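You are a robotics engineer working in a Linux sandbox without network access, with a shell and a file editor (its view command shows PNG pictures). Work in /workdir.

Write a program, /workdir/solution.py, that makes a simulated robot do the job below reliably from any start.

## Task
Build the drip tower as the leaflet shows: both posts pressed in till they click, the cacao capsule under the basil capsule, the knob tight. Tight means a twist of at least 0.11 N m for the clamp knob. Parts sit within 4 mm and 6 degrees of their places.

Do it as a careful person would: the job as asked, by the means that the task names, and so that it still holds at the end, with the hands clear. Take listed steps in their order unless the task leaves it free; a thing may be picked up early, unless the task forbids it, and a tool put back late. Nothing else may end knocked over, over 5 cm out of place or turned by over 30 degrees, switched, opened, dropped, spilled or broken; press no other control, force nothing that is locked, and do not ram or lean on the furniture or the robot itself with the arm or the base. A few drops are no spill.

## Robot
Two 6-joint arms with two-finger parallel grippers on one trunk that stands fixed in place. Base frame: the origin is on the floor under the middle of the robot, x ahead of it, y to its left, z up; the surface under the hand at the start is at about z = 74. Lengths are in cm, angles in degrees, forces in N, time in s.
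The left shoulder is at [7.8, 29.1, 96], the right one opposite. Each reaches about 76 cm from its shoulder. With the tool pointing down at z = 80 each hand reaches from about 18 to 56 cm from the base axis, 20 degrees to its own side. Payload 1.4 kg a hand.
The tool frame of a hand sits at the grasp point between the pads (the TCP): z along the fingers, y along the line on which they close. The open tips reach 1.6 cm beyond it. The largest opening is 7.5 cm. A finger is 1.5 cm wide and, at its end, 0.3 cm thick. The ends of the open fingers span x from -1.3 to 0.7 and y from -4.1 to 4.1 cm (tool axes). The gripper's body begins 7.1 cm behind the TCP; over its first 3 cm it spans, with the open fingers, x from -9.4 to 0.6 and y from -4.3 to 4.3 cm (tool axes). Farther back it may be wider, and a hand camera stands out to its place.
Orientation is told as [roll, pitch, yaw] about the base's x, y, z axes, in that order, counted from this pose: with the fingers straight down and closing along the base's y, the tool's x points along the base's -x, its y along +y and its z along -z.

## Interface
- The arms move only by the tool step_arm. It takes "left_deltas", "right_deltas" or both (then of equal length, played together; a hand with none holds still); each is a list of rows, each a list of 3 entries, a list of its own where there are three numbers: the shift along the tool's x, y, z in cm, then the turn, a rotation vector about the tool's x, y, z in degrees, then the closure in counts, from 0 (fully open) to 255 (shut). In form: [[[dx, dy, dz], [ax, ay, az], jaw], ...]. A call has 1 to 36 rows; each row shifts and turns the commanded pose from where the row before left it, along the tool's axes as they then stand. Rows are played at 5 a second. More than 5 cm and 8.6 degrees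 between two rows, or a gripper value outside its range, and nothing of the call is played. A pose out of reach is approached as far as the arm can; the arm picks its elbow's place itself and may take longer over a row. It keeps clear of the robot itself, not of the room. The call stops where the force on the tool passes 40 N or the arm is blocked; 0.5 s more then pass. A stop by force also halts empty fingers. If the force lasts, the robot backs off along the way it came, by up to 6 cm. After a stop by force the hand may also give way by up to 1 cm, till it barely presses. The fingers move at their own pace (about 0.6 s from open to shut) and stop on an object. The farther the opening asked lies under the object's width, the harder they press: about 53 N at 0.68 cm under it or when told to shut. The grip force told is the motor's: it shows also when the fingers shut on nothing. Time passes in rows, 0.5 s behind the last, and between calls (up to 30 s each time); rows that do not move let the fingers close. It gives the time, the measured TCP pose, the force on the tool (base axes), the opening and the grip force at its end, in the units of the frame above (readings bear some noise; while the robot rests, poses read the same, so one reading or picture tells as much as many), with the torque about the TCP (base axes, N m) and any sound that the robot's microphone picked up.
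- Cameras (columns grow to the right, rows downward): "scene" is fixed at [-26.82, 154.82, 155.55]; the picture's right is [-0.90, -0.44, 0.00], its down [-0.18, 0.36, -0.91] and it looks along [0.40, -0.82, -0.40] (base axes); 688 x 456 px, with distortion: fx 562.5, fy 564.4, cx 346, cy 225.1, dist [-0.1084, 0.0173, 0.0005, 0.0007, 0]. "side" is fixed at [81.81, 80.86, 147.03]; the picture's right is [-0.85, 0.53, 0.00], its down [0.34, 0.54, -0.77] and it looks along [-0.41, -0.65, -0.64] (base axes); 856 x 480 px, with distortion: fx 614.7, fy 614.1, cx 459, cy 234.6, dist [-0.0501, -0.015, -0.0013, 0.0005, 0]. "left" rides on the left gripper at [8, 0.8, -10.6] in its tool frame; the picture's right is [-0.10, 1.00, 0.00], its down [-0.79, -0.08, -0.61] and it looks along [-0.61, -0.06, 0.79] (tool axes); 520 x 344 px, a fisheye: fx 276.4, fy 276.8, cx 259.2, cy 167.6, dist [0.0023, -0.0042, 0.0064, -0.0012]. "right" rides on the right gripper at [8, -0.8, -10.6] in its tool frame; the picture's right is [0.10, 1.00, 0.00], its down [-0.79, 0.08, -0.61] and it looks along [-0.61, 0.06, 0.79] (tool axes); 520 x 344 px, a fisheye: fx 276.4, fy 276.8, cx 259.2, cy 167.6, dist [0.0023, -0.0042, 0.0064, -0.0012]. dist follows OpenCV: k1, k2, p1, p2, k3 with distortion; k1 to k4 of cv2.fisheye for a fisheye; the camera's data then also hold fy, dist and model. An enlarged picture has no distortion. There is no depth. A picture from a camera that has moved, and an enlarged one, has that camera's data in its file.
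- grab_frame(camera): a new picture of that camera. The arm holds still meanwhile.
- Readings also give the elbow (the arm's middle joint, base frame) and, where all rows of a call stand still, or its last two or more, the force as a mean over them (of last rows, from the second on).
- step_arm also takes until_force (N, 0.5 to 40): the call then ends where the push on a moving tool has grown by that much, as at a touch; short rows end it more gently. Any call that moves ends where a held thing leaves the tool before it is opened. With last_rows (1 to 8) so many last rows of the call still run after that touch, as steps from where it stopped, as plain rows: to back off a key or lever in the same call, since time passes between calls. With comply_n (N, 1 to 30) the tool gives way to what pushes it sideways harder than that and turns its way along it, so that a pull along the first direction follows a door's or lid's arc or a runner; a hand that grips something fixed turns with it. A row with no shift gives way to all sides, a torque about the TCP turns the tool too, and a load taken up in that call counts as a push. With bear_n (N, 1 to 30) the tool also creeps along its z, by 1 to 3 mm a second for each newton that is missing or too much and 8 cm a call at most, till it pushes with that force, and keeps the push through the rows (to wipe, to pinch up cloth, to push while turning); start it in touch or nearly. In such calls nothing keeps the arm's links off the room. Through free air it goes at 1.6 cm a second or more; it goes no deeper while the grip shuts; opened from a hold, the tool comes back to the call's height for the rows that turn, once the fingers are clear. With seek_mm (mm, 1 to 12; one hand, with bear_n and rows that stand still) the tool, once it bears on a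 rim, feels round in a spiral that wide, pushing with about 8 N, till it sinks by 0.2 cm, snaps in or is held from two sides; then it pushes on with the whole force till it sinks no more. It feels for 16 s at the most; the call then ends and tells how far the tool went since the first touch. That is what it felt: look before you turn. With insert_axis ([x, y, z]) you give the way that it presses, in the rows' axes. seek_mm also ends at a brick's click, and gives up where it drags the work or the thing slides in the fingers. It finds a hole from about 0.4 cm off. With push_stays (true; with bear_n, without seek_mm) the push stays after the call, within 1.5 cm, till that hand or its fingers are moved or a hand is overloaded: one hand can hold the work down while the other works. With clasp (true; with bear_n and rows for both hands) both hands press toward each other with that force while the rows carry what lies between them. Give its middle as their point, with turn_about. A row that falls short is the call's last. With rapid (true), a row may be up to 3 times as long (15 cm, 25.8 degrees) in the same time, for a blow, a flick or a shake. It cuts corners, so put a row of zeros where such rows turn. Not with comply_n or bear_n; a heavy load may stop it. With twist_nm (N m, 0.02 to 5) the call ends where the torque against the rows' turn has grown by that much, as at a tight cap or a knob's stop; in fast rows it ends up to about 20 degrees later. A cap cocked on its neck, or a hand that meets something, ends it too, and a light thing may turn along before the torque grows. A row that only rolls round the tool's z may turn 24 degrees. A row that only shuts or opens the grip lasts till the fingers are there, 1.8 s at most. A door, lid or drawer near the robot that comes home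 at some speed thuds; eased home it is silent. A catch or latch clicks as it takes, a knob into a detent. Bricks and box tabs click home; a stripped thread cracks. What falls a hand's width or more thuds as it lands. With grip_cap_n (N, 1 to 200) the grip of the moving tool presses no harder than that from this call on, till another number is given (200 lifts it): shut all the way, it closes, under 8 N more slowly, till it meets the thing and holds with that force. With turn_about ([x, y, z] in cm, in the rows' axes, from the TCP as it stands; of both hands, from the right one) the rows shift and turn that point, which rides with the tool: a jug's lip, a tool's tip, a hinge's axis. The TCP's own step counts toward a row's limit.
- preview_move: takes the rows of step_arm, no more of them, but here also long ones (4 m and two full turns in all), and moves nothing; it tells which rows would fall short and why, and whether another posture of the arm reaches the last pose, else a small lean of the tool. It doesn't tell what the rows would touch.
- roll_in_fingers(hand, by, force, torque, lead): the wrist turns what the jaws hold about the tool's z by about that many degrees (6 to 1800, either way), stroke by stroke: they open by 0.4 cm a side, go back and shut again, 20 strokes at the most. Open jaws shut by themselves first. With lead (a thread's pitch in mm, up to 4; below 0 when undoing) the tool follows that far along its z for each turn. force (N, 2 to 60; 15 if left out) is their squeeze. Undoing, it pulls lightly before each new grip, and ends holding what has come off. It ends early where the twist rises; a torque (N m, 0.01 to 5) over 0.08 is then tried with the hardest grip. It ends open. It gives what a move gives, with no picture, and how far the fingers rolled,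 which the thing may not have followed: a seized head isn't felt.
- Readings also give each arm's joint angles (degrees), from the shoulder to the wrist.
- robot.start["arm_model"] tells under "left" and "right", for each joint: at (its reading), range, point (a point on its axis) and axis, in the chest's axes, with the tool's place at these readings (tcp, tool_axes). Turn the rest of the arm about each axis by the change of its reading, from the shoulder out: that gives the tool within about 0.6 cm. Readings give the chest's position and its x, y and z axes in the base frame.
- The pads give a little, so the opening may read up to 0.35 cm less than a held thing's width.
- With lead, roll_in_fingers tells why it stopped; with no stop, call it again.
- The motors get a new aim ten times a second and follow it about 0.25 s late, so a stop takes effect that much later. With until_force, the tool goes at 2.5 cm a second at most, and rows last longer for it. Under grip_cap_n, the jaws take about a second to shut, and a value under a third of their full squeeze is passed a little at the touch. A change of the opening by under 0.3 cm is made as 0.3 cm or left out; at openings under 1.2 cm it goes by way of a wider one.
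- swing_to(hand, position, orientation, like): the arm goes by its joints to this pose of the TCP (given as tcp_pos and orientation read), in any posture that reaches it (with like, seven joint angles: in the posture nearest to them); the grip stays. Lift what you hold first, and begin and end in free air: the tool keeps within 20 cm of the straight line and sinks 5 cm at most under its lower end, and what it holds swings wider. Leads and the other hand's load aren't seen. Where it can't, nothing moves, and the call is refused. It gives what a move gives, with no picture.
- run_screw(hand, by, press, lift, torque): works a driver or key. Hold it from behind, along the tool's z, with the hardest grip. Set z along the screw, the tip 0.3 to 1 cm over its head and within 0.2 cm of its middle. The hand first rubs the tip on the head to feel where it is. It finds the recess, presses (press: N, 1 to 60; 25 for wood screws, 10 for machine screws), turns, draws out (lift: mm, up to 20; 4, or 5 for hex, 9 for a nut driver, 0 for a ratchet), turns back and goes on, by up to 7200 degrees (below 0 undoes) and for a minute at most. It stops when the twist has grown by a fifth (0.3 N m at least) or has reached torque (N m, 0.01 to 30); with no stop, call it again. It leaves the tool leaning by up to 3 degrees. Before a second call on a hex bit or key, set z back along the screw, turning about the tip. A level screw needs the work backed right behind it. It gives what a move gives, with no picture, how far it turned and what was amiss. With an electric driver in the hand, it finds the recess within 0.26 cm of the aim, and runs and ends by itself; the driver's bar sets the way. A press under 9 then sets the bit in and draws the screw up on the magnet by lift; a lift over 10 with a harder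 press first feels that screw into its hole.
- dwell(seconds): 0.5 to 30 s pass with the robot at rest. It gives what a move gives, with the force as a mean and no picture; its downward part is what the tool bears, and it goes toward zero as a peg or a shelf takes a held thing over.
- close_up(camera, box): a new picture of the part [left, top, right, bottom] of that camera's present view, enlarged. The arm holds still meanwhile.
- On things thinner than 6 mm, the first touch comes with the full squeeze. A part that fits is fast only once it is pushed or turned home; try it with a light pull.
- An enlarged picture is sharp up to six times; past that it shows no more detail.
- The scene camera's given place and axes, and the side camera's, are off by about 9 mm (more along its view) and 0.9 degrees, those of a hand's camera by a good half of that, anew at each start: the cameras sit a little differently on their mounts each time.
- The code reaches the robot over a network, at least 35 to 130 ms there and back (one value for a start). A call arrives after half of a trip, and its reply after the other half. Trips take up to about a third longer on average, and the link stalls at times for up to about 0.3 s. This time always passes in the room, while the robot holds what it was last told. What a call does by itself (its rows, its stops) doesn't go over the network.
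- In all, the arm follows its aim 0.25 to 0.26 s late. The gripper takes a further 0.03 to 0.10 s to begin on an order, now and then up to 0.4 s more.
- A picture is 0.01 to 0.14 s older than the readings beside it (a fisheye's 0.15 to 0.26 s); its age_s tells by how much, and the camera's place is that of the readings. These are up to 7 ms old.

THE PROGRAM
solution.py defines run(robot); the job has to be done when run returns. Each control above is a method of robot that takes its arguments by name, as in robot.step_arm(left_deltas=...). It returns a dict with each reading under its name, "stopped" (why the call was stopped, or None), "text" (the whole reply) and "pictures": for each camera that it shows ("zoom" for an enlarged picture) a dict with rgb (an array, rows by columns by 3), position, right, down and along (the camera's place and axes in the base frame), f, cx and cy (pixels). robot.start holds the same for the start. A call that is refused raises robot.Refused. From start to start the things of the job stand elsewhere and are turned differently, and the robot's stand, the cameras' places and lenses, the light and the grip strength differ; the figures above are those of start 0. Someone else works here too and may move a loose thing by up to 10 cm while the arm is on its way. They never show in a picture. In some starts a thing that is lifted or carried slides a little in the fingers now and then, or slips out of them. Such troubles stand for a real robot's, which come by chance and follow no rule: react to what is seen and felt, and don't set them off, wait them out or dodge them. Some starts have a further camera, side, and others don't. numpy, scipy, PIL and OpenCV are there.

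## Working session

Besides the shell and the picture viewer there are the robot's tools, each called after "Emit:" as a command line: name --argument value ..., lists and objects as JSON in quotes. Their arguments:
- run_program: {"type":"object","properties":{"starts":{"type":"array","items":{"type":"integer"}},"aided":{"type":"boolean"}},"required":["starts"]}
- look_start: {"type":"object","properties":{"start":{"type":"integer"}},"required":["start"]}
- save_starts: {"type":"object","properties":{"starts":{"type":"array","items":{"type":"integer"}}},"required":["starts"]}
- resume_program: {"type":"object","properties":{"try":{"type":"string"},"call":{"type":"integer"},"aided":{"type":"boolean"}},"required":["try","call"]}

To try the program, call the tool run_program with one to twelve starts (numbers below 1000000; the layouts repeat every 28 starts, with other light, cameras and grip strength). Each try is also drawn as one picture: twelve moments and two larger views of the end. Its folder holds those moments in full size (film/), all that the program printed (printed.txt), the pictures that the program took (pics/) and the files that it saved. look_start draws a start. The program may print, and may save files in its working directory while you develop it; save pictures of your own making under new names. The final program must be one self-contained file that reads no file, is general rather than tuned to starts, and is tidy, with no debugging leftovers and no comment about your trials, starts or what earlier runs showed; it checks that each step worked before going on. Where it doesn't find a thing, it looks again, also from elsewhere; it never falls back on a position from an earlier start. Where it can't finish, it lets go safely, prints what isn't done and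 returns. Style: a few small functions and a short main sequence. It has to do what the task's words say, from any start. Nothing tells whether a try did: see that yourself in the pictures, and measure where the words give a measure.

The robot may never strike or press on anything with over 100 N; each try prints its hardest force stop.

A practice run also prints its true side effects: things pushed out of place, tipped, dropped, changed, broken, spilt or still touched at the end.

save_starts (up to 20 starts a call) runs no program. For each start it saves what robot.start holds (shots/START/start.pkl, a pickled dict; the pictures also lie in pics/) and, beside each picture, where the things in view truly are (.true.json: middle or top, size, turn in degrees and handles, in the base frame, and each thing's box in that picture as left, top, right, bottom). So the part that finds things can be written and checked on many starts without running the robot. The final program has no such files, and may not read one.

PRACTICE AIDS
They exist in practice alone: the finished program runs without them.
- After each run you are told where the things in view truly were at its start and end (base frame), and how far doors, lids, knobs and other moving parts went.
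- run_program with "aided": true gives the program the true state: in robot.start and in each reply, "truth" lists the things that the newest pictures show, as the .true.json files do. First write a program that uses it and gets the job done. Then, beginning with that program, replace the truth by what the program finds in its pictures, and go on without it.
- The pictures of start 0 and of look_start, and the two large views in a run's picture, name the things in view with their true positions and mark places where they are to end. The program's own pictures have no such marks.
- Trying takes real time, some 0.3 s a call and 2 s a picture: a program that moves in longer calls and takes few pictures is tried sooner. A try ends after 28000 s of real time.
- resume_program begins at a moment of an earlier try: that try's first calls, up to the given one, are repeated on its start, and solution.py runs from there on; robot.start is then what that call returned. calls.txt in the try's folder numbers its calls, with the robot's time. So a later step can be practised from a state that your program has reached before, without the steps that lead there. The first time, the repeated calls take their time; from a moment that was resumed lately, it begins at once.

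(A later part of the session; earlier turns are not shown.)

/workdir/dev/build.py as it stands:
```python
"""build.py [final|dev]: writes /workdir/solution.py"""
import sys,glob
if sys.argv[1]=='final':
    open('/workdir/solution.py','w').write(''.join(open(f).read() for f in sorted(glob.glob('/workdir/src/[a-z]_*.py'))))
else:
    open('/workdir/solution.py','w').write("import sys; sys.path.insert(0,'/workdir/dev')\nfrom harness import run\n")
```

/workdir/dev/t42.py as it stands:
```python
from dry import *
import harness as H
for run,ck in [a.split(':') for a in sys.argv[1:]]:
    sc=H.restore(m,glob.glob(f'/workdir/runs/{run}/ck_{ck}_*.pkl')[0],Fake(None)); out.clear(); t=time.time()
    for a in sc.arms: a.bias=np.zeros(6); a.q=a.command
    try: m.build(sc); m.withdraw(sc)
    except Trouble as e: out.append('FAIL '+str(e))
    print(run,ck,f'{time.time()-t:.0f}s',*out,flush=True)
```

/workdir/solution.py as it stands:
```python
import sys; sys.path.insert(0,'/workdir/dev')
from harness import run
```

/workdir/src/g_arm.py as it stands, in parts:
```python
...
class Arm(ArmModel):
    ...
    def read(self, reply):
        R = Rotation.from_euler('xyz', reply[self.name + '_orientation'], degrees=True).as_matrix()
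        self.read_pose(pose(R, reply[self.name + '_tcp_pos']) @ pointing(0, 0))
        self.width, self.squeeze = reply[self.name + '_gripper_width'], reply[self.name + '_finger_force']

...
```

```bash
cd /workdir/dev; export OMP_NUM_THREADS=1 OPENBLAS_NUM_THREADS=1; ls ../runs/033_start3/ck*; (python t42.py 033_start3:129 033_start15:179 033_start10:275 > /tmp/d0.txt 2>&1; python dry.py 0 1 2 3 4 5 6 7 8 >> /tmp/d0.txt 2>&1) & python dry.py 9 10 11 12 13 14 15 16 17 18 19 > /tmp/d1.txt 2>&1; wait; cat /tmp/d0.txt /tmp/d1.txt | cut -c1-420
```

```text
../runs/033_start3/ck_129_231.2.pkl
../runs/033_start3/ck_182_298.8.pkl
../runs/033_start3/ck_94_72.2.pkl
033_start3 129 14s flask:r25(2) funne:l20(1) long:r20(2) small:r10(2) >(45,-44) small:r25(2) short:r35(2) glass:l30(2) filte:l30(2) cacao:l20(2) basil:l25(2) sprea:r20(2) large:r0(4) >(45,-44) large:r30(5) knob:l45(3) reser:l30(2) lid:l30(3) needl:r40(4)
033_start15 179 14s flask:l10(1) funne:l25(1) long:r50(4) small:l25(2) short:r40(3) glass:l40(3) filte:l45(3) cacao:r20(2) basil:r20(2) sprea:l25(2) large:r35(5) knob:r30(3) reser:l30(2) lid:r35(2) needl:r40(4)
033_start10 275 15s flask:l15(1) funne:l30(2) long:r60(7) small:r25(2) short:r50(5) glass:l30(2) filte:l25(2) cacao:r25(2) basil:r20(2) sprea:l25(2) large:r15(2) >(48,-23) large:r40(4) knob:r35(2) reser:l30(2) PULL:lid:l35[-0.5 -1.9] lid:l50(7) needl:r45(4)
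0 21s small:r15(1) >(48,-29) large:r20(4) >(45,-44) drag:l10w2.8x25[ 39.  -4. 181.] flask:l20(1) funne:l25(1) long:r40(3) small:r20(2) short:r35(3) glass:l25(2) filte:l50(5) cacao:r20(2) basil:l25(2) sprea:l25(2) large:r30(3) knob:r35(2) reser:l30(2) lid:l35(3) needl:r40(4)
1 20s small:r15(1) >(42,-38) large:r15(2) >(51,-17) drag:l15w2.8x16[ 39.  -4. 181.] flask:l20(1) funne:l50(4) long:r35(2) small:r20(2) short:r40(3) glass:l25(2) filte:l25(2) cacao:r20(2) basil:r25(2) sprea:l25(2) large:r30(3) knob:l40(2) reser:l30(2) lid:l35(2) needl:r45(4)
2 21s small:r15(1) >(42,-26) drag:r20w2.8x24[ 39.  -4. 182.] flask:l20(1) funne:l25(1) long:r50(4) small:r20(2) short:r50(4) glass:l45(4) filte:l25(2) cacao:r20(2) basil:r20(2) sprea:l25(2) large:r35(7) !!large ring arm: there is no free way for the right arm large:r35(10) >(48,-20) large:r30(3) knob:r35(2) reser:l30(2) lid:l35(2) needl:r50(4)
3 19s drag:r10w2.8x22[ 41.  -0. 172.] flask:r25(1) funne:l20(1) long:r20(2) small:r10(2) >(45,-44) small:r25(2) short:r35(2) glass:l30(1) filte:l30(2) cacao:l25(2) basil:l25(2) sprea:l20(2) large:r0(4) >(48,-44) large:r35(3) knob:l40(3) reser:l30(2) lid:l30(3) needl:r45(4)
4 18s small:r10(2) >(45,-41) drag:l15w2.8x20[ 39.  -3. 182.] flask:l20(1) funne:l20(1) long:r55(6) small:r20(2) short:r50(4) glass:l35(2) filte:l25(2) cacao:r20(2) basil:r25(2) sprea:r25(2) large:r35(3) knob:l45(3) reser:l30(2) lid:r35(2) needl:r45(4)
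5 12s drag:l15w2.8x24[ 40.  -4. 179.] flask:l15(1) funne:l20(1) long:r50(4) small:r15(4) short:r35(3) glass:l35(2) filte:l25(2) cacao:r25(2) basil:r25(2) sprea:r25(2) large:r15(2) >(48,-20) large:r35(3) knob:r35(2) reser:l40(2) lid:l35(2) needl:r40(4)
6 24s knob:r15(1) >(43,-38) flask:r15(1) >(34,-44) drag:l10w2.8x17[ 40.  -1. 177.] flask:r15(1) funne:l20(1) long:r20(2) small:r15(5) short:r30(3) glass:l30(2) filte:l25(2) cacao:r30(4) basil:r25(2) sprea:l20(2) large:r35(4) knob:r35(2) reser:l30(2) lid:r35(2) needl:r40(4)
7 27s basil:r10(1) >(34,-20) small:l10(5) >(45,43) filte:l20(1) >(43,19) drag:l50w4.28x17[ 58.   8. 325.] drag:l30w2.8x10[ 51.   3. 300.] drag:l20w2.8x21[ 42.  -2. 211.] drag:r10w2.8x8[ 38.  -3. 180.] flask:l15(1) funne:l20(1) long:r45(3) small:l25(2) short:r35(3) glass:l45(3) filte:l25(2) cacao:r20(2) basil:r20(2) sprea:l25(2) large:r30(3) knob:r35(2) reser:l30(2) lid:l35(3) needl:r40(4)
8 19s small:r10(2) >(42,-19) filte:l20(1) >(43,40) drag:r20w2.8x19[ 40.  -4. 179.] flask:r20(1) funne:l30(2) long:r30(2) small:r20(2) short:r30(2) glass:l25(2) filte:l25(2) cacao:r40(3) basil:r20(2) sprea:l25(2) large:r30(3) knob:r35(2) reser:l35(2) lid:l35(3) needl:r40(4)
9 19s basil:r20(1) >(43,-20) drag:l0w2.8x18[ 37.  -1. 177.] flask:l10(2) funne:l20(1) long:r40(4) small:r10(2) >(48,-35) small:r20(2) short:r30(3) glass:l25(2) filte:l25(2) cacao:r20(2) basil:r20(2) sprea:l20(2) large:l35(7) >(45,39) large:l35(3) knob:r35(2) reser:l30(2) lid:l35(2) needl:r40(4)
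10 25s flask:l15(1) >(34,16) small:r15(2) >(42,-23) drag:r35w5.08x15[52. -3. 58.] drag:r20w2.8x19[ 44.  -7. 137.] drag:l15w2.8x11[ 39.  -5. 182.] flask:l15(1) funne:l25(1) long:r60(6) small:r20(2) short:r50(4) glass:l30(2) filte:l25(2) cacao:r25(2) basil:r20(2) sprea:l25(2) large:r30(6) knob:r35(2) reser:l35(2) lid:l50(8) needl:r45(4)
11 30s sprea:r15(1) >(43,-32) small:r10(2) >(45,-44) drag:l15w2.8x18[ 44.   3. 215.] drag:r15w2.8x13[ 39.  -2. 183.] flask:l15(1) funne:l35(2) long:r35(2) small:r20(2) short:r30(2) glass:l25(2) filte:l40(3) cacao:r20(2) basil:r25(2) sprea:r20(2) PULL:arm:l50[-3.   5.2] knob:r20(1) >(43,-17) large:r45(8) >(48,-29) large:r30(3) knob:r35(2) reser:l30(2) lid:l35(3) needl:r40(4)
12 21s flask:l15(1) >(43,43) large:r10(3) >(48,-38) drag:l10w2.8x31[ 39.  -3. 182.] flask:l20(1) funne:l25(1) long:r35(2) small:l20(3) short:r35(2) glass:l30(2) filte:l25(2) cacao:r20(2) basil:r20(2) sprea:l20(2) large:r30(3) knob:r35(2) reser:l30(2) lid:r45(4) needl:r40(4)
13 19s filte:l20(1) >(40,46) drag:l10w2.8x20[ 39.  -2. 180.] flask:l15(1) funne:l40(3) long:r30(2) small:r25(2) short:r30(2) glass:l50(4) filte:l25(2) cacao:r25(2) basil:r45(4) sprea:l25(2) large:r35(3) knob:r35(2) reser:l50(6) lid:r35(2) needl:r40(4)
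14 19s large:r5(2) >(45,-38) drag:r20w2.8x19[ 39.  -4. 181.] flask:l20(1) funne:l20(1) long:r25(2) small:r5(3) >(45,-17) small:r20(2) short:r30(2) glass:l20(2) filte:l30(2) cacao:r20(2) basil:r20(3) reser:l30(1) >(55,39) sprea:l25(2) large:r30(3) knob:r35(2) reser:l35(2) lid:r35(3) needl:r40(4)
15 20s small:r20(2) >(45,-44) lid:l15(1) >(40,22) drag:l10w2.8x26[ 39.  -3. 180.] flask:l10(1) funne:l20(1) long:r50(4) small:r20(2) short:r45(4) glass:l40(2) filte:l40(3) cacao:r25(2) basil:r20(2) sprea:l25(2) large:r35(4) knob:r35(3) reser:l30(2) lid:l35(3) needl:r45(4)
16 23s small:r20(2) >(45,-20) large:r15(2) >(57,-32) drag:l10w2.8x27[ 35.  -2. 203.] drag:r5w2.8x8[ 37.  -2. 181.] flask:r20(1) funne:l20(1) long:r30(2) small:r20(2) short:r30(2) glass:l30(2) filte:l20(3) cacao:l35(3) basil:r20(2) sprea:l20(2) large:r30(3) knob:l40(2) reser:l30(2) lid:l30(4) needl:r40(4)
17 19s drag:l15w2.8x19[ 40.   0. 207.] drag:r10w2.8x7[ 40.  -2. 181.] flask:r20(1) funne:l25(1) long:r35(2) small:r20(3) short:r30(2) glass:l35(2) filte:l25(2) cacao:r20(2) basil:r20(2) sprea:l25(2) large:r10(2) >(48,-20) large:r35(3) knob:r35(3) reser:l30(2) lid:r35(3) needl:r40(4)
18 17s cacao:l15(1) >(40,13) drag:r15w2.8x21[ 39.  -3. 181.] flask:l20(1) funne:l40(2) long:r35(3) small:r15(4) short:r30(2) glass:l50(3) filte:r25(2) cacao:l25(2) basil:r20(2) sprea:l20(2) large:r30(5) knob:r35(2) reser:l35(2) lid:l35(2) needl:r40(4)
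19 24s drag:r5w2.8x25[ 39.  -4. 178.] flask:l20(1) funne:l25(1) long:r40(3) small:r20(2) short:r30(2) glass:r30(2) filte:l25(2) cacao:r20(2) basil:r30(3) PULL:spreader:l50[-2.  0.] PULL:spreader:l45[-1.4  1.4] PULL:spreader:l45[-1.9 -0.5] PULL:spreader:l55[-6.3  0. ] PULL:spreader:l30[-1.9 -0.5] sprea:l35(4) large:r30(4) >(45,10) large:r35(3) knob:l40(2) reser:l40(3) lid:l35(2) needl:r40(3)
```

```bash
cd /workdir/dev; echo '{"truth":1}' > cfg.json; python build.py final; cd /workdir; wc solution.py; awk 'length>130' solution.py | head; python - <<'EOF'
import ast,re,collections
src=open('/workdir/solution.py').read(); t=ast.parse(src)
words=collections.Counter(re.findall(r'\w+',src))
for n in ast.walk(t):
    if isinstance(n,(ast.FunctionDef,ast.ClassDef)) and words[n.name]<2: print('unused',n.name)
    if isinstance(n,ast.Name) and isinstance(n.ctx,ast.Store) and words[n.id]<2: print('unused var',n.id)
    if isinstance(n,ast.alias) and words[(n.asname or n.name).split('.')[-1]]<2: print('unused import',n.name)
EOF
grep -n "open(\|truth\|pickle\|trial\b\|start [0-9]" solution.py; head -40 solution.py; cp solution.py tmp/final_v2.py
```

```text
  2493  15033 120622 solution.py
unused __enter__
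unused __exit__
unused __getitem__
444:    def trial(self):
1351:    with scene.belief.trial():
1396:            with scene.belief.trial(), view:
1790:        with scene.belief.trial():
"""Builds the drip tower with both arms, guided by the two hand cameras.

One Kalman filter holds the pose of every part and the errors of both arms; it is fed by fitting the parts'
edges to pictures. Lengths are in cm, angles in degrees, forces in N. Poses are 4x4 matrices.
"""
import itertools
import re
from collections import namedtuple
from contextlib import contextmanager, suppress
from functools import cached_property, lru_cache

import cv2
import numpy as np
from scipy.ndimage import gaussian_filter
from scipy.sparse.csgraph import dijkstra
from scipy.spatial import ConvexHull
from scipy.spatial.transform import Rotation

inv, norm = np.linalg.inv, np.linalg.norm
X, Y, Z = range(3)
UP = np.array([0, 0, 1.0])
TABLE = 74.0
DEG = np.pi / 180


class Trouble(Exception):
    """A step did not work."""


# ---------------------------------------------------------------- poses

def shift(x=0.0, y=0.0, z=0.0):
    T = np.zeros(np.broadcast(x, y, z).shape + (4, 4)) + np.eye(4)
    T[..., X, 3], T[..., Y, 3], T[..., Z, 3] = x, y, z
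    return T


def turn(axis, degrees):
    a, i, j = np.radians(degrees), (axis + 1) % 3, (axis + 2) % 3
    T = np.zeros(np.shape(a) + (4, 4)) + np.eye(4)
```

Emit:
run_program --starts '[150,151,152,153,154,155,156,157,158,159]' --aided false

```text
start 150: the program ran to its end; ended at 2472 s after 1326 calls; force stops 0; side effects: none; picture: runs/034_start150/film.png
truly, at the start (base frame, cm): tower base middle [63.1, 3.7, 75.5], turned 22.0 degrees; small flask middle [42.6, -1.7, 77.2], turned -8.0 degrees; drip funnel middle [59.1, 20.1, 79.1], turned -95.0 degrees; small ring arm middle [43.7, -16.5, 74.8], turned 111.0 degrees; large ring arm middle [57.8, -25.8, 74.8], turned -91.0 degrees; infusion glass middle [49.7, 41.1, 77.4], turned 86.0 degrees; stem filter middle [42.3, 29.8, 77.6], turned 9.0 degrees; cacao capsule middle [47.3, -45.2, 75.1], turned 6.0 degrees; basil capsule middle [39.0, -31.7, 75.1], turned -15.0 degrees; drip spreader middle [45.1, 10.9, 74.8], turned -154.0 degrees; rum reservoir middle [44.0, 20.7, 77.7], turned -79.0 degrees; reservoir lid middle [70.9, 22.2, 74.8], turned -42.0 degrees; valve needle middle [67.8, -33.1, 78.5], turned -111.0 degrees; long post middle [72.4, -20.9, 84.0], turned -111.0 degrees; short post middle [70.1, -27.0, 83.0], turned -111.0 degrees; clamp knob middle [48.2, -35.4, 75.3], turned 97.0 degrees
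truly, at the end (base frame, cm): tower base middle [37.5, -3.9, 75.5], turned 167.0 degrees; small flask middle [34.2, -3.3, 79.6], turned 9.0 degrees; drip funnel middle [34.3, -3.3, 83.5], turned -134.0 degrees; small ring arm middle [37.3, -3.9, 89.3], turned 166.0 degrees; large ring arm middle [37.1, -3.9, 99.3], turned 167.0 degrees; infusion glass middle [34.1, -3.1, 89.5], turned 28.0 degrees; stem filter middle [34.0, -3.1, 91.0], turned -37.0 degrees; cacao capsule middle [34.0, -3.2, 88.9], turned 76.0 degrees; basil capsule middle [34.1, -3.2, 91.0], turned 34.0 degrees; drip spreader middle [34.1, -3.1, 93.1], turned 162.0 degrees; rum reservoir middle [34.2, -3.2, 100.0], turned -103.0 degrees; reservoir lid middle [34.2, -3.2, 103.9], turned -102.0 degrees; valve needle middle [34.3, -3.2, 102.3], turned -56.0 degrees; long post middle [42.3, -5.1, 82.5], turned -14.0 degrees; short post middle [42.3, -5.1, 94.7], turned -13.0 degrees; clamp knob middle [42.3, -5.1, 101.4], turned 116.0 degrees

start 151: the program ran to its end; ended at 1945 s after 1145 calls; force stops 0; side effects: none; picture: runs/034_start151/film.png
truly, at the start (base frame, cm): tower base middle [54.2, 6.3, 75.5], turned -84.0 degrees; small flask middle [36.8, 18.9, 77.2], turned 176.0 degrees; drip funnel middle [67.2, 29.2, 79.1], turned -94.0 degrees; small ring arm middle [39.2, -7.2, 74.8], turned 107.0 degrees; large ring arm middle [70.0, -3.8, 74.8], turned -109.0 degrees; infusion glass middle [38.0, 39.9, 77.4], turned 175.0 degrees; stem filter middle [66.4, 16.7, 77.6], turned -32.0 degrees; cacao capsule middle [42.4, -21.3, 75.1], turned 26.0 degrees; basil capsule middle [57.8, -31.5, 75.1], turned -153.0 degrees; drip spreader middle [39.1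, 6.9, 74.8], turned -24.0 degrees; rum reservoir middle [37.4, 49.2, 77.7], turned 106.0 degrees; reservoir lid middle [41.3, 27.8, 74.8], turned -116.0 degrees; valve needle middle [58.6, -22.2, 78.5], turned -89.0 degrees; long post middle [58.4, -9.1, 84.0], turned -89.0 degrees; short post middle [58.5, -15.6, 83.0], turned -89.0 degrees; clamp knob middle [50.9, -11.7, 75.3], turned -68.0 degrees
truly, at the end (base frame, cm): tower base middle [36.2, -3.7, 75.5], turned -176.0 degrees; small flask middle [32.9, -4.0, 79.6], turned 136.0 degrees; drip funnel middle [32.9, -4.0, 83.5], turned -146.0 degrees; small ring arm middle [36.0, -3.7, 89.3], turned -176.0 degrees; large ring arm middle [35.9, -3.7, 99.3], turned -176.0 degrees; infusion glass middle [32.8, -4.0, 89.5], turned 143.0 degrees; stem filter middle [32.7, -3.9, 91.0], turned -73.0 degrees; cacao capsule middle [32.7, -4.0, 88.9], turned 48.0 degrees; basil capsule middle [32.6, -4.0, 91.0], turned -115.0 degrees; drip spreader middle [32.7, -4.0, 93.1], turned -35.0 degrees; rum reservoir middle [32.8, -3.9, 100.0], turned 20.0 degrees; reservoir lid middle [32.8, -4.0, 103.9], turned -172.0 degrees; valve needle middle [32.8, -4.0, 102.3], turned -55.0 degrees; long post middle [41.2, -3.3, 82.5], turned -85.0 degrees; short post middle [41.2, -3.3, 94.7], turned -85.0 degrees; clamp knob middle [41.2, -3.3, 101.4], turned -82.0 degrees
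small flask: the tower base is not where it was

start 152: the program ran to its end; ended at 1648 s after 998 calls; force stops 0; side effects: none; picture: runs/034_start152/film.png
truly, at the start (base frame, cm): tower base middle [53.7, 14.7, 75.5], turned 91.0 degrees; small flask middle [35.9, 6.5, 77.2], turned -172.0 degrees; drip funnel middle [60.1, 34.3, 79.1], turned -95.0 degrees; small ring arm middle [31.4, 19.2, 74.8], turned 73.0 degrees; large ring arm middle [38.3, -7.6, 74.8], turned 22.0 degrees; infusion glass middle [54.6, 61.3, 77.4], turned 3.0 degrees; stem filter middle [41.0, 30.9, 77.6], turned -84.0 degrees; cacao capsule middle [35.0, -22.9, 75.1], turned -54.0 degrees; basil capsule middle [46.4, -26.1, 75.1], turned 32.0 degrees; drip spreader middle [26.2, 43.6, 74.8], turned -19.0 degrees; rum reservoir middle [34.7, 53.9, 77.7], turned -32.0 degrees; reservoir lid middle [26.4, 32.4, 74.8], turned -97.0 degrees; valve needle middle [60.2, -14.9, 78.5], turned -78.0 degrees; long post middle [57.4, -2.1, 84.0], turned -78.0 degrees; short post middle [58.8, -8.5, 83.0], turned -78.0 degrees; clamp knob middle [47.1, -18.5, 75.3], turned 109.0 degrees
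truly, at the end (base frame, cm): tower base middle [37.8, -1.9, 75.5], turned 177.0 degrees; small flask middle [34.4, -1.8, 79.6], turned 168.0 degrees; drip funnel middle [34.4, -1.8, 83.5], turned -153.0 degrees; small ring arm middle [37.6, -1.9, 89.3], turned 177.0 degrees; large ring arm middle [37.4, -1.8, 99.3], turned 176.0 degrees; infusion glass middle [34.3, -1.7, 89.5], turned -60.0 degrees; stem filter middle [34.3, -1.7, 91.0], turned -131.0 degrees; cacao capsule middle [34.2, -1.8, 88.9], turned -13.0 degrees; basil capsule middle [34.2, -1.6, 91.0], turned 75.0 degrees; drip spreader middle [34.3, -1.7, 93.1], turned -127.0 degrees; rum reservoir middle [34.3, -1.6, 100.0], turned -128.0 degrees; reservoir lid middle [34.4, -1.6, 103.9], turned -128.0 degrees; valve needle middle [34.4, -1.6, 102.3], turned -47.0 degrees; long post middle [42.8, -2.2, 82.5], turned -93.0 degrees; short post middle [42.8, -2.2, 94.7], turned -93.0 degrees; clamp knob middle [42.7, -2.2, 101.4], turned 113.0 degrees

start 153: the program ran to its end; ended at 1732 s after 1055 calls; force stops 0; side effects: none; picture: runs/034_start153/film.png
truly, at the start (base frame, cm): tower base middle [47.2, 6.9, 75.5], turned 98.0 degrees; small flask middle [36.5, 24.5, 77.2], turned -154.0 degrees; drip funnel middle [65.8, 10.8, 79.1], turned -83.0 degrees; small ring arm middle [42.8, -17.9, 74.8], turned -171.0 degrees; large ring arm middle [43.7, -29.9, 74.8], turned 167.0 degrees; infusion glass middle [72.9, 17.5, 77.4], turned -13.0 degrees; stem filter middle [34.5, 4.3, 77.6], turned -127.0 degrees; cacao capsule middle [49.4, -44.5, 75.1], turned 132.0 degrees; basil capsule middle [69.0, -43.6, 75.1], turned -156.0 degrees; drip spreader middle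 [43.3, 36.1, 74.8], turned 54.0 degrees; rum reservoir middle [49.8, 30.0, 77.3], turned -88.0 degrees; reservoir lid middle [33.6, 14.5, 74.8], turned 56.0 degrees; valve needle middle [60.2, -38.0, 78.5], turned -91.0 degrees; long post middle [60.4, -24.9, 84.0], turned -91.0 degrees; short post middle [60.3, -31.4, 83.0], turned -91.0 degrees; clamp knob middle [42.8, -41.4, 75.3], turned -19.0 degrees
truly, at the end (base frame, cm): tower base middle [39.1, -2.1, 75.5], turned 169.0 degrees; small flask middle [35.8, -1.5, 79.6], turned 176.0 degrees; drip funnel middle [35.8, -1.5, 83.5], turned -100.0 degrees; small ring arm middle [38.9, -2.0, 89.3], turned 169.0 degrees; large ring arm middle [38.7, -2.0, 99.3], turned 169.0 degrees; infusion glass middle [35.7, -1.3, 89.5], turned -48.0 degrees; stem filter middle [35.7, -1.3, 91.0], turned -118.0 degrees; cacao capsule middle [35.7, -1.3, 88.9], turned -159.0 degrees; basil capsule middle [35.6, -1.4, 91.0], turned -125.0 degrees; drip spreader middle [35.7, -1.3, 93.1], turned 32.0 degrees; rum reservoir middle [35.7, -1.5, 100.0], turned 34.0 degrees; reservoir lid middle [35.7, -1.5, 103.9], turned 37.0 degrees; valve needle middle [35.7, -1.6, 102.3], turned -29.0 degrees; long post middle [44.0, -3.0, 82.5], turned -101.0 degrees; short post middle [44.0, -3.0, 94.7], turned -101.0 degrees; clamp knob middle [44.0, -3.0, 101.4], turned 9.0 degrees

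start 154: the program ran to its end; ended at 1822 s after 1080 calls; force stops 0; side effects: none; picture: runs/034_start154/film.png
truly, at the start (base frame, cm): tower base middle [55.8, -3.6, 75.5], turned -138.0 degrees; small flask middle [41.8, 22.1, 77.2], turned 89.0 degrees; drip funnel middle [54.6, 20.0, 79.1], turned -90.0 degrees; small ring arm middle [29.5, -23.9, 74.8], turned -29.0 degrees; large ring arm middle [28.5, -6.2, 74.8], turned -163.0 degrees; infusion glass middle [28.1, 38.3, 77.4], turned -97.0 degrees; stem filter middle [60.6, 12.3, 77.6], turned 5.0 degrees; cacao capsule middle [44.1, -49.2, 75.1], turned 113.0 degrees; basil capsule middle [23.5, -39.8, 75.1], turned 6.0 degrees; drip spreader middle [43.4, 43.2, 74.8], turned 179.0 degrees; rum reservoir middle [40.0, 39.1, 77.4], turned -43.0 degrees; reservoir lid middle [32.8, 8.2, 74.8], turned -48.0 degrees; valve needle middle [56.2, -34.0, 78.5], turned -80.0 degrees; long post middle [54.0, -21.1, 84.0], turned -80.0 degrees; short post middle [55.1, -27.5, 83.0], turned -80.0 degrees; clamp knob middle [43.0, -26.4, 75.3], turned -162.0 degrees
truly, at the end (base frame, cm): tower base middle [40.4, -3.7, 75.5], turned -177.0 degrees; small flask middle [37.0, -4.0, 79.6], turned 62.0 degrees; drip funnel middle [37.1, -4.0, 83.5], turned -117.0 degrees; small ring arm middle [40.2, -3.7, 89.3], turned -177.0 degrees; large ring arm middle [40.1, -3.7, 99.3], turned -177.0 degrees; infusion glass middle [37.0, -3.9, 89.5], turned 148.0 degrees; stem filter middle [37.0, -3.9, 91.0], turned -20.0 degrees; cacao capsule middle [37.0, -4.0, 88.9], turned 178.0 degrees; basil capsule middle [37.0, -3.8, 91.0], turned 132.0 degrees; drip spreader middle [37.0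, -3.9, 93.1], turned 123.0 degrees; rum reservoir middle [37.0, -3.9, 100.0], turned -110.0 degrees; reservoir lid middle [37.0, -3.9, 103.9], turned -72.0 degrees; valve needle middle [37.1, -3.9, 102.3], turned -46.0 degrees; long post middle [45.4, -3.4, 82.5], turned -87.0 degrees; short post middle [45.4, -3.4, 94.7], turned -87.0 degrees; clamp knob middle [45.4, -3.4, 101.4], turned -144.0 degrees

start 155: the program ran to its end; ended at 1626 s after 1035 calls; force stops 0; side effects: none; picture: runs/034_start155/film.png
truly, at the start (base frame, cm): tower base middle [52.0, 2.2, 75.5], turned 76.0 degrees; small flask middle [31.1, 28.7, 77.2], turned 66.0 degrees; drip funnel middle [57.2, 23.0, 79.1], turned -90.0 degrees; small ring arm middle [33.0, -12.5, 74.8], turned 154.0 degrees; large ring arm middle [47.1, -18.8, 74.8], turned -100.0 degrees; infusion glass middle [66.3, 44.6, 77.4], turned -47.0 degrees; stem filter middle [65.5, 8.3, 77.6], turned -115.0 degrees; cacao capsule middle [51.1, -34.0, 75.1], turned -57.0 degrees; basil capsule middle [35.3, -28.5, 75.1], turned 26.0 degrees; drip spreader middle [43.8, 40.2, 74.8], turned 26.0 degrees; rum reservoir middle [47.0, 28.7, 77.7], turned 128.0 degrees; reservoir lid middle [35.0, 9.8, 74.8], turned 95.0 degrees; valve needle middle [66.8, -17.6, 78.5], turned -86.0 degrees; long post middle [65.9, -4.5, 84.0], turned -86.0 degrees; short post middle [66.3, -11.0, 83.0], turned -86.0 degrees; clamp knob middle [30.1, -35.5, 75.3], turned 148.0 degrees
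truly, at the end (base frame, cm): tower base middle [39.0, 0.3, 75.5], turned 163.0 degrees; small flask middle [35.7, 1.3, 79.6], turned 19.0 degrees; drip funnel middle [35.7, 1.4, 83.5], turned -136.0 degrees; small ring arm middle [38.8, 0.4, 89.3], turned 163.0 degrees; large ring arm middle [38.7, 0.5, 99.3], turned 163.0 degrees; infusion glass middle [35.7, 1.3, 89.5], turned -107.0 degrees; stem filter middle [35.7, 1.2, 91.0], turned -150.0 degrees; cacao capsule middle [35.7, 1.2, 88.9], turned 14.0 degrees; basil capsule middle [35.7, 1.3, 91.0], turned 68.0 degrees; drip spreader middle [35.7, 1.3, 93.1], turned -36.0 degrees; rum reservoir middle [35.7, 1.4, 100.0], turned 79.0 degrees; reservoir lid middle [35.7, 1.3, 103.9], turned 91.0 degrees; valve needle middle [35.7, 1.3, 102.3], turned -45.0 degrees; long post middle [43.8, -1.1, 82.5], turned -17.0 degrees; short post middle [43.8, -1.1, 94.7], turned -17.0 degrees; clamp knob middle [43.8, -1.1, 101.4], turned -133.0 degrees
small flask: the tower base is not where it was

start 156: the program ran to its end; ended at 1780 s after 1028 calls; force stops 0; side effects: none; picture: runs/034_start156/film.png
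truly, at the start (base frame, cm): tower base middle [46.9, 14.9, 75.5], turned -85.0 degrees; small flask middle [28.9, 10.3, 77.2], turned 117.0 degrees; drip funnel middle [50.0, 37.1, 79.1], turned -94.0 degrees; small ring arm middle [30.6, -13.6, 74.8], turned -91.0 degrees; large ring arm middle [42.4, -5.8, 74.8], turned 108.0 degrees; infusion glass middle [61.7, 31.0, 77.4], turned -25.0 degrees; stem filter middle [21.8, 40.2, 77.6], turned 145.0 degrees; cacao capsule middle [61.2, 5.1, 75.1], turned -7.0 degrees; basil capsule middle [36.0, -33.1, 75.1], turned -88.0 degrees; drip spreader middle [35.8, 54.8, 74.8], turned -169.0 degrees; rum reservoir middle [31.9, 43.0, 77.7], turned -63.0 degrees; reservoir lid middle [30.0, 32.3, 74.8], turned -92.0 degrees; valve needle middle [54.1, -17.6, 78.5], turned -87.0 degrees; long post middle [53.3, -4.5, 84.0], turned -87.0 degrees; short post middle [53.7, -11.0, 83.0], turned -87.0 degrees; clamp knob middle [26.9, -28.5, 75.3], turned -28.0 degrees
truly, at the end (base frame, cm): tower base middle [37.0, -3.1, 75.5], turned -168.0 degrees; small flask middle [33.6, -3.9, 79.6], turned 100.0 degrees; drip funnel middle [33.6, -3.9, 83.5], turned -153.0 degrees; small ring arm middle [36.8, -3.2, 89.3], turned -168.0 degrees; large ring arm middle [36.6, -3.2, 99.3], turned -168.0 degrees; infusion glass middle [33.5, -4.0, 89.5], turned -75.0 degrees; stem filter middle [33.5, -4.0, 91.0], turned 7.0 degrees; cacao capsule middle [33.5, -4.0, 88.9], turned -44.0 degrees; drip spreader middle [33.5, -4.0, 93.1], turned 117.0 degrees; rum reservoir middle [33.5, -3.9, 100.0], turned -156.0 degrees; reservoir lid middle [33.5, -4.0, 103.9], turned 162.0 degrees; valve needle middle [33.5, -4.0, 102.3],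 turned -62.0 degrees; long post middle [41.8, -2.1, 82.5], turned -78.0 degrees; short post middle [41.8, -2.1, 94.7], turned -78.0 degrees; clamp knob middle [41.8, -2.1, 101.4], turned -18.0 degrees; glassware holder middle [50.6, 47.0, 76.2], turned -94.0 degrees

start 157: the program ran to its end; ended at 1717 s after 1052 calls; force stops 0; side effects: none; picture: runs/034_start157/film.png
truly, at the start (base frame, cm): tower base middle [41.1, 6.1, 75.5], turned -49.0 degrees; small flask middle [24.8, 11.4, 77.2], turned -102.0 degrees; drip funnel middle [57.9, 24.5, 79.1], turned -84.0 degrees; small ring arm middle [27.2, -15.3, 74.8], turned -74.0 degrees; large ring arm middle [45.1, -17.7, 74.8], turned -49.0 degrees; infusion glass middle [59.2, 2.6, 77.4], turned 131.0 degrees; stem filter middle [37.1, 45.6, 77.6], turned 84.0 degrees; cacao capsule middle [49.6, -36.7, 75.1], turned -76.0 degrees; basil capsule middle [38.8, -41.1, 75.1], turned -148.0 degrees; drip spreader middle [44.8, 47.8, 74.8], turned 27.0 degrees; rum reservoir middle [34.5, 31.3, 77.7], turned 99.0 degrees; reservoir lid middle [36.4, 22.9, 74.8], turned 5.0 degrees; valve needle middle [59.6, -25.1, 78.5], turned -88.0 degrees; long post middle [59.2, -12.0, 84.0], turned -88.0 degrees; short post middle [59.3, -18.5, 83.0], turned -88.0 degrees; clamp knob middle [34.7, -30.3, 75.3], turned 75.0 degrees
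truly, at the end (base frame, cm): tower base middle [39.7, -1.0, 75.5], turned -172.0 degrees; small flask middle [36.4, -1.5, 79.6], turned -153.0 degrees; drip funnel middle [36.4, -1.5, 83.5], turned -127.0 degrees; small ring arm middle [39.5, -1.0, 89.3], turned -172.0 degrees; large ring arm middle [39.3, -1.0, 99.3], turned -172.0 degrees; infusion glass middle [36.2, -1.4, 89.5], turned 109.0 degrees; stem filter middle [36.1, -1.4, 91.0], turned 4.0 degrees; cacao capsule middle [36.1, -1.4, 88.9], turned -37.0 degrees; basil capsule middle [36.2, -1.4, 91.0], turned -92.0 degrees; drip spreader middle [36.2, -1.4, 93.1], turned -59.0 degrees; rum reservoir middle [36.3, -1.4, 100.0], turned 46.0 degrees; reservoir lid middle [36.3, -1.5, 103.9], turned -15.0 degrees; valve needle middle [36.3, -1.4, 102.3], turned -50.0 degrees; long post middle [44.6, -0.2, 82.5], turned -82.0 degrees; short post middle [44.6, -0.2, 94.7], turned -82.0 degrees; clamp knob middle [44.6, -0.2, 101.4], turned 48.0 degrees

start 158: the program ran to its end; ended at 1722 s after 1057 calls; force stops 0; side effects: none; picture: runs/034_start158/film.png
truly, at the start (base frame, cm): tower base middle [53.1, 0.2, 75.5], turned -105.0 degrees; small flask middle [53.7, 23.6, 77.2], turned 6.0 degrees; drip funnel middle [67.1, 19.5, 79.1], turned -87.0 degrees; small ring arm middle [31.9, -28.6, 74.8], turned -69.0 degrees; large ring arm middle [45.3, -25.0, 74.8], turned -76.0 degrees; infusion glass middle [68.2, 5.8, 77.4], turned -73.0 degrees; stem filter middle [29.7, 9.4, 77.6], turned 139.0 degrees; cacao capsule middle [32.4, -2.5, 75.1], turned 154.0 degrees; basil capsule middle [33.3, -42.4, 75.1], turned -157.0 degrees; drip spreader middle [33.3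, 38.6, 74.8], turned 93.0 degrees; rum reservoir middle [57.8, 38.9, 77.7], turned -118.0 degrees; reservoir lid middle [51.9, 43.2, 74.8], turned 13.0 degrees; valve needle middle [56.3, -31.7, 78.5], turned -117.0 degrees; long post middle [62.1, -19.9, 84.0], turned -117.0 degrees; short post middle [59.2, -25.7, 83.0], turned -117.0 degrees; clamp knob middle [34.8, -14.2, 75.3], turned -100.0 degrees
truly, at the end (base frame, cm): tower base middle [39.4, -2.2, 75.5], turned -172.0 degrees; small flask middle [36.0, -2.7, 79.6], turned -45.0 degrees; drip funnel middle [36.0, -2.7, 83.5], turned -127.0 degrees; small ring arm middle [39.2, -2.3, 89.1], turned -172.0 degrees; large ring arm middle [38.8, -2.3, 99.3], turned -173.0 degrees; infusion glass middle [35.9, -2.7, 89.2], turned -95.0 degrees; stem filter middle [35.8, -2.8, 90.7], turned 113.0 degrees; cacao capsule middle [35.8, -2.7, 88.7], turned 146.0 degrees; basil capsule middle [35.7, -2.8, 90.8], turned -89.0 degrees; drip spreader middle [35.8, -2.7, 92.9], turned 25.0 degrees; rum reservoir middle [35.7, -2.7, 99.9], turned 174.0 degrees; reservoir lid middle [35.6, -2.8, 103.8], turned -54.0 degrees; valve needle middle [35.6, -2.7, 102.2], turned -68.0 degrees; long post middle [44.3, -1.5, 82.5], turned -82.0 degrees; short post middle [44.2, -1.6, 94.8], turned -82.0 degrees; clamp knob middle [44.0, -1.6, 101.5], turned -134.0 degrees
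infusion glass: the infusion glass is not where it was

start 159: the program ran to its end; ended at 1783 s after 1041 calls; force stops 0; side effects: none; picture: runs/034_start159/film.png
truly, at the start (base frame, cm): tower base middle [39.2, -2.5, 75.5], turned -39.0 degrees; small flask middle [45.6, 24.8, 77.2], turned -82.0 degrees; drip funnel middle [57.2, 18.0, 79.1], turned -90.0 degrees; small ring arm middle [43.4, -25.9, 74.8], turned -107.0 degrees; large ring arm middle [58.0, 1.6, 74.8], turned -101.0 degrees; infusion glass middle [33.8, 18.6, 77.4], turned -166.0 degrees; stem filter middle [38.9, 39.2, 77.6], turned 152.0 degrees; cacao capsule middle [44.7, -41.8, 75.1], turned -3.0 degrees; basil capsule middle [63.4, -37.1, 75.1], turned -74.0 degrees; drip spreader middle [78.0, 31.2, 74.8], turned -58.0 degrees; rum reservoir middle [67.9, 19.8, 77.7], turned -89.0 degrees; reservoir lid middle [43.0, 47.9, 74.8], turned -107.0 degrees; valve needle middle [57.8, -26.5, 78.5], turned -107.0 degrees; long post middle [61.6, -13.9, 84.0], turned -107.0 degrees; short post middle [59.7, -20.1, 83.0], turned -107.0 degrees; clamp knob middle [33.6, -25.2, 75.3], turned 141.0 degrees
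truly, at the end (base frame, cm): tower base middle [38.7, -3.5, 75.5], turned -163.0 degrees; small flask middle [35.5, -4.6, 79.6], turned -124.0 degrees; drip funnel middle [35.5, -4.6, 83.5], turned -133.0 degrees; small ring arm middle [38.5, -3.5, 89.3], turned -163.0 degrees; large ring arm middle [38.4, -3.5, 99.3], turned -163.0 degrees; infusion glass middle [35.4, -4.5, 89.5], turned 167.0 degrees; stem filter middle [35.4, -4.5, 91.0], turned 82.0 degrees; cacao capsule middle [35.4, -4.6, 88.9], turned 46.0 degrees; basil capsule middle [35.3, -4.4, 91.0], turned -27.0 degrees; drip spreader middle [35.4, -4.6, 93.1], turned -99.0 degrees; rum reservoir middle [35.4, -4.4, 100.0], turned -131.0 degrees; reservoir lid middle [35.5, -4.5, 103.9], turned 167.0 degrees; valve needle middle [35.5, -4.5, 102.3], turned -72.0 degrees; long post middle [43.5, -2.0, 82.5], turned -73.0 degrees; short post middle [43.5, -2.0, 94.7], turned -73.0 degrees; clamp knob middle [43.5, -2.0, 101.4], turned 139.0 degrees
```

```bash
cd /workdir; cat dev/meas.py; head -c 900 tmp/end031.txt; ls runs/034_start156 runs/034_start156/film
```

```text
"""meas.py FILE: rows 'start: x y [yaw]; ...' in the order of the report"""
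import sys,numpy as np
N='base flask funnel small large glass filter cacao basil spreader res lid needle long short knob'.split()
SUP=dict(flask='base',funnel='flask',long='base',small='long',short='long',glass='small',filter='glass',cacao='filter',basil='filter',spreader='glass',large='short',knob='short',res='large',lid='res',needle='lid')
X=dict(base=0,small=.19,large=.345,long=-5,short=-5,knob=-5)
for line in open(sys.argv[1]):
    s,rest=line.split(':'); P={n:np.array(list(map(float,p.split()))) for n,p in zip(N,rest.split(';'))}
    u=lambda a:np.array([np.cos(np.radians(a)),np.sin(np.radians(a))]); b=P['base'][2]
    yaw=lambda n:b+((P[n][2]-b+45)%90-45) if len(P[n])>2 else b
    absd={n:10*np.linalg.norm(P[n][:2]-P['base'][:2]-X.get(n,3.5)*u(b)) for n in SUP}
    rel={n:10*np.linalg.norm(P[n][:2]-P[m][:2]-(X.get(n,3.5)-X.get(m,3.5))*u(yaw(m))) for n,m in SUP.items()}
    a,r=max(absd,key=absd.get),max(rel,key=rel.get)
    side={n:10*(P[n][:2]-P['base'][:2])@u(b+90) for n in ('glass','res','needle')}
    print(s,f'worst vs support {rel[r]:.1f} mm ({r}); vs base {absd[a]:.1f} mm ({a}); yaws',{n:round(yaw(n)-b) for n in('long','small','short','large')},{k:round(v,1) for k,v in side.items()})
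140: 38.2 -2.7 -173;34.8 -3.2;34.9 -3.2;38.0 -2.7 -173;37.8 -2.8 -173;34.8 -3.2;34.7 -3.2;34.7 -3.2;34.6 -3.2;34.8 -3.2;34.8 -3.2;34.8 -3.3;34.8 -3.3;43.1 -2.1 -83;43.1 -2.1 -83;43.1 -2.1
141: 39.3 -3.8 -173;36.0 -4.3;36.1 -4.3;39.1 -3.8 -173;39.0 -3.8 -174;35.9 -4.3;35.9 -4.3;35.9 -4.4;35.9 -4.2;35.9 -4.3;35.8 -4.1;35.8 -4.1;35.8 -4.1;44.3 -3.2 -83;44.3 -3.2 -83;44.3 -3.2
142: 38.4 -2.2 -170;35.1 -2.7;35.1 -2.7;38.1 -2.1 -171;38.0 -2.1 -171;34.9 -2.6;34.8 -2.6;34.9 -2.6;34.9 -2.6;34.9 -2.6;34.9 -2.6;34.9 -2.6;34.9 -2.5;43.3 -1.3 -81;43.3 -1.3 -81;43.3 -1.3
143: 39.1 -1.0 -171;35.7 -1.5;35.8 -1.6;38.9 -1.0 -171;38.7 -1.0 -172;35.7 -1.6;35.7 -1.6;35.7 -1.6;35.6 -1.6;35.7 -1.6;35.7 -1.3;35.7 -1.3;35.8 -1.3;44.0 -0.2 -81;44.0 -0.2 -81;44.0 -0.2
144: 41.3 -2.0 -178;37.7 -2.3;37.8 -2.3;41.1 -2.0 -178;40.9 -2.1 -177;37.8 -2.2;37.8 -2.2;37.8 -2.2;37.8 -2.2;37.8 -2.1;37.9 -2.2;37.8 -2.2;37.9 -2.runs/034_start156:
calls.txt
film
film.png
pics
printed.txt
solution.py

runs/034_start156/film:
00_0s.png
01_46s.png
02_114s.png
03_192s.png
04_273s.png
05_436s.png
06_611s.png
07_887s.png
08_1037s.png
09_1279s.png
10_1495s.png
11_1780s.png
```

View /workdir/runs/034_start156/film.png

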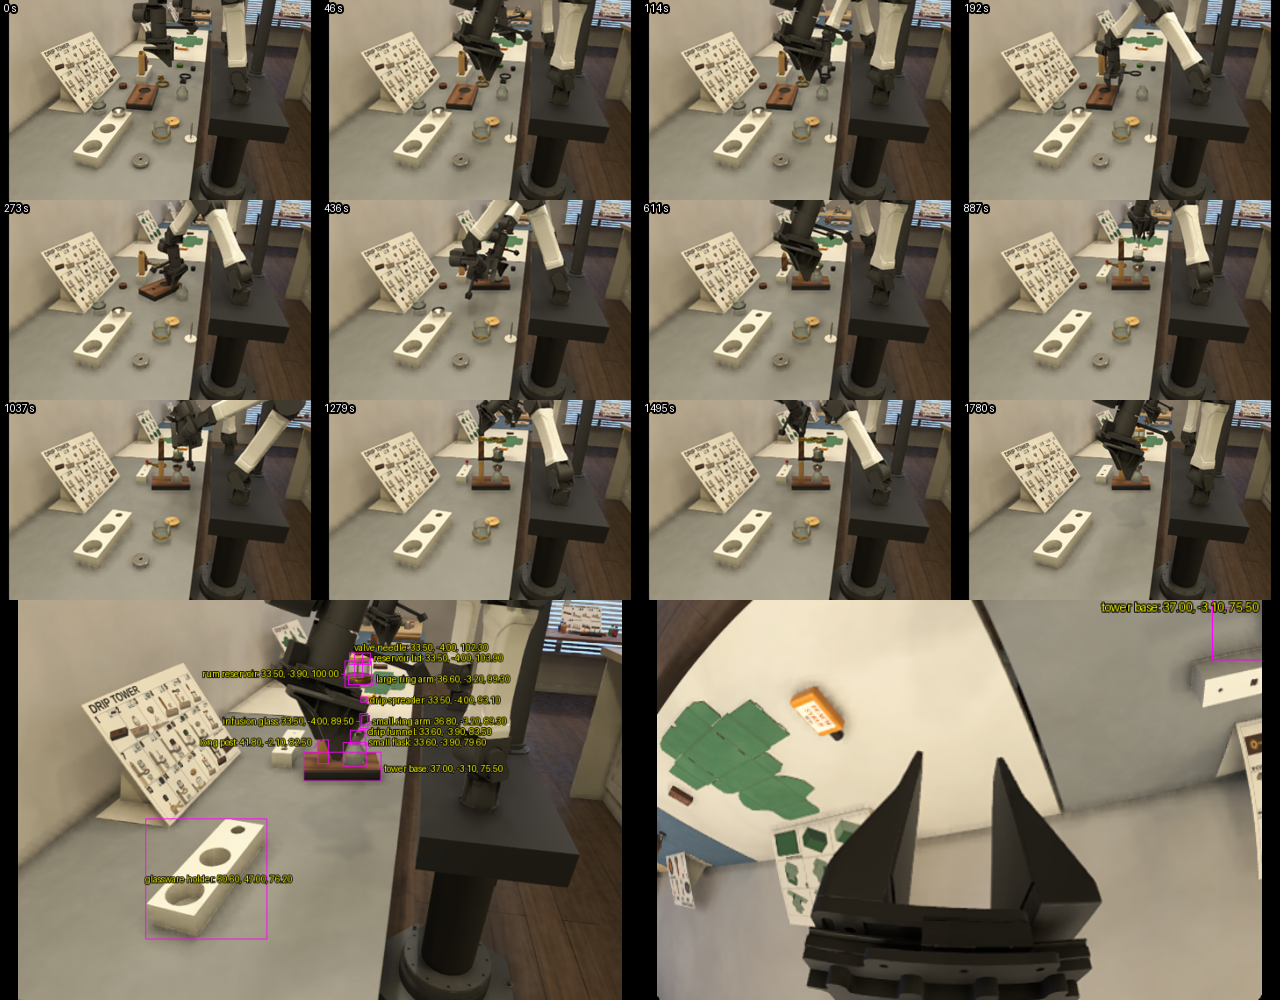

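```bash
cd /workdir; ls runs/034_start156/pics | grep png | tail -12; cat > tmp/end034.txt <<'EOF'
150: 37.5 -3.9 167;34.2 -3.3;34.3 -3.3;37.3 -3.9 166;37.1 -3.9 167;34.1 -3.1;34.0 -3.1;34.0 -3.2;34.1 -3.2;34.1 -3.1;34.2 -3.2;34.2 -3.2;34.3 -3.2;42.3 -5.1 -14;42.3 -5.1 -13;42.3 -5.1
151: 36.2 -3.7 -176;32.9 -4.0;32.9 -4.0;36.0 -3.7 -176;35.9 -3.7 -176;32.8 -4.0;32.7 -3.9;32.7 -4.0;32.6 -4.0;32.7 -4.0;32.8 -3.9;32.8 -4.0;32.8 -4.0;41.2 -3.3 -85;41.2 -3.3 -85;41.2 -3.3
152: 37.8 -1.9 177;34.4 -1.8;34.4 -1.8;37.6 -1.9 177;37.4 -1.8 176;34.3 -1.7;34.3 -1.7;34.2 -1.8;34.2 -1.6;34.3 -1.7;34.3 -1.6;34.4 -1.6;34.4 -1.6;42.8 -2.2 -93;42.8 -2.2 -93;42.7 -2.2
153: 39.1 -2.1 169;35.8 -1.5;35.8 -1.5;38.9 -2.0 169;38.7 -2.0 169;35.7 -1.3;35.7 -1.3;35.7 -1.3;35.6 -1.4;35.7 -1.3;35.7 -1.5;35.7 -1.5;35.7 -1.6;44.0 -3.0 -101;44.0 -3.0 -101;44.0 -3.0
154: 40.4 -3.7 -177;37.0 -4.0;37.1 -4.0;40.2 -3.7 -177;40.1 -3.7 -177;37.0 -3.9;37.0 -3.9;37.0 -4.0;37.0 -3.8;37.0 -3.9;37.0 -3.9;37.0 -3.9;37.1 -3.9;45.4 -3.4 -87;45.4 -3.4 -87;45.4 -3.4
155: 39.0 0.3 163;35.7 1.3;35.7 1.4;38.8 0.4 163;38.7 0.5 163;35.7 1.3;35.7 1.2;35.7 1.2;35.7 1.3;35.7 1.3;35.7 1.4;35.7 1.3;35.7 1.3;43.8 -1.1 -17;43.8 -1.1 -17;43.8 -1.1
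156: 37.0 -3.1 -168;33.6 -3.9;33.6 -3.9;36.8 -3.2 -168;36.6 -3.2 -168;33.5 -4.0;33.5 -4.0;33.5 -4.0;33.5 -4.0;33.5 -4.0;33.5 -3.9;33.5 -4.0;33.5 -4.0;41.8 -2.1 -78;41.8 -2.1 -78;41.8 -2.1
157: 39.7 -1.0 -172;36.4 -1.5;36.4 -1.5;39.5 -1.0 -172;39.3 -1.0 -172;36.2 -1.4;36.1 -1.4;36.1 -1.4;36.2 -1.4;36.2 -1.4;36.3 -1.4;36.3 -1.5;36.3 -1.4;44.6 -0.2 -82;44.6 -0.2 -82;44.6 -0.2
158: 39.4 -2.2 -172;36.0 -2.7;36.0 -2.7;39.2 -2.3 -172;38.8 -2.3 -173;35.9 -2.7;35.8 -2.8;35.8 -2.7;35.7 -2.8;35.8 -2.7;35.7 -2.7;35.6 -2.8;35.6 -2.7;44.3 -1.5 -82;44.2 -1.6 -82;44.0 -1.6
159: 38.7 -3.5 -163;35.5 -4.6;35.5 -4.6;38.5 -3.5 -163;38.4 -3.5 -163;35.4 -4.5;35.4 -4.5;35.4 -4.6;35.3 -4.4;35.4 -4.6;35.4 -4.4;35.5 -4.5;35.5 -4.5;43.5 -2.0 -73;43.5 -2.0 -73;43.5 -2.0
EOF
echo "(156: basil not reported, placeholder used)"; python dev/meas.py tmp/end034.txt; head -5 runs/034_start158/calls.txt; grep -n -i "click\|snap\|heard\|torque" runs/034_start158/calls.txt | cut -c1-220 | head -20
```

```text
831_zoom.png
958_zoom.png
961_zoom.png
962_zoom.png
965_zoom.png
972_zoom.png
977_zoom.png
978_zoom.png
984_zoom.png
985_zoom.png
988_zoom.png
989_zoom.png
(156: basil not reported, placeholder used)
150 worst vs support 2.2 mm (flask); vs base 2.8 mm (funnel); yaws {'long': -1, 'small': -1, 'short': 0, 'large': 0} {'glass': np.float64(-0.1), 'res': np.float64(0.6), 'needle': np.float64(0.4)}
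151 worst vs support 2.0 mm (flask); vs base 2.0 mm (flask); yaws {'long': 1, 'small': 0, 'short': 1, 'large': 0} {'glass': np.float64(0.6), 'res': np.float64(-0.4), 'needle': np.float64(0.6)}
152 worst vs support 1.4 mm (cacao); vs base 1.6 mm (basil); yaws {'long': 0, 'small': 0, 'short': 0, 'large': -1} {'glass': np.float64(-0.2), 'res': np.float64(-1.2), 'needle': np.float64(-1.2)}
153 worst vs support 1.5 mm (flask); vs base 1.7 mm (needle); yaws {'long': 0, 'small': 0, 'short': 0, 'large': 0} {'glass': np.float64(-1.4), 'res': np.float64(0.6), 'needle': np.float64(1.6)}
154 worst vs support 1.5 mm (flask); vs base 2.3 mm (funnel); yaws {'long': 0, 'small': 0, 'short': 0, 'large': 0} {'glass': np.float64(0.2), 'res': np.float64(0.2), 'needle': np.float64(0.3)}
155 worst vs support 1.0 mm (filter); vs base 1.3 mm (filter); yaws {'long': 0, 'small': 0, 'short': 0, 'large': 0} {'glass': np.float64(0.1), 'res': np.float64(-0.9), 'needle': np.float64(0.1)}
156 worst vs support 1.3 mm (glass); vs base 1.9 mm (glass); yaws {'long': 0, 'small': 0, 'short': 0, 'large': 0} {'glass': np.float64(1.5), 'res': np.float64(0.5), 'needle': np.float64(1.5)}
157 worst vs support 1.7 mm (flask); vs base 1.7 mm (flask); yaws {'long': 0, 'small': 0, 'short': 0, 'large': 0} {'glass': np.float64(-0.9), 'res': np.float64(-0.8), 'needle': np.float64(-0.8)}
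158 worst vs support 2.0 mm (knob); vs base 3.6 mm (knob); yaws {'long': 0, 'small': 0, 'short': 0, 'large': -1} {'glass': np.float64(0.1), 'res': np.float64(-0.2), 'needle': np.float64(-0.3)}
159 worst vs support 1.7 mm (flask); vs base 1.7 mm (flask); yaws {'long': 0, 'small': 0, 'short': 0, 'large': 0} {'glass': np.float64(-0.1), 'res': np.float64(-1.0), 'needle': np.float64(0.2)}
1 2.0 s step_arm
2 4.0 s step_arm
3 5.5 s step_arm
4 6.7 s dwell
5 6.7 s grab_frame
```

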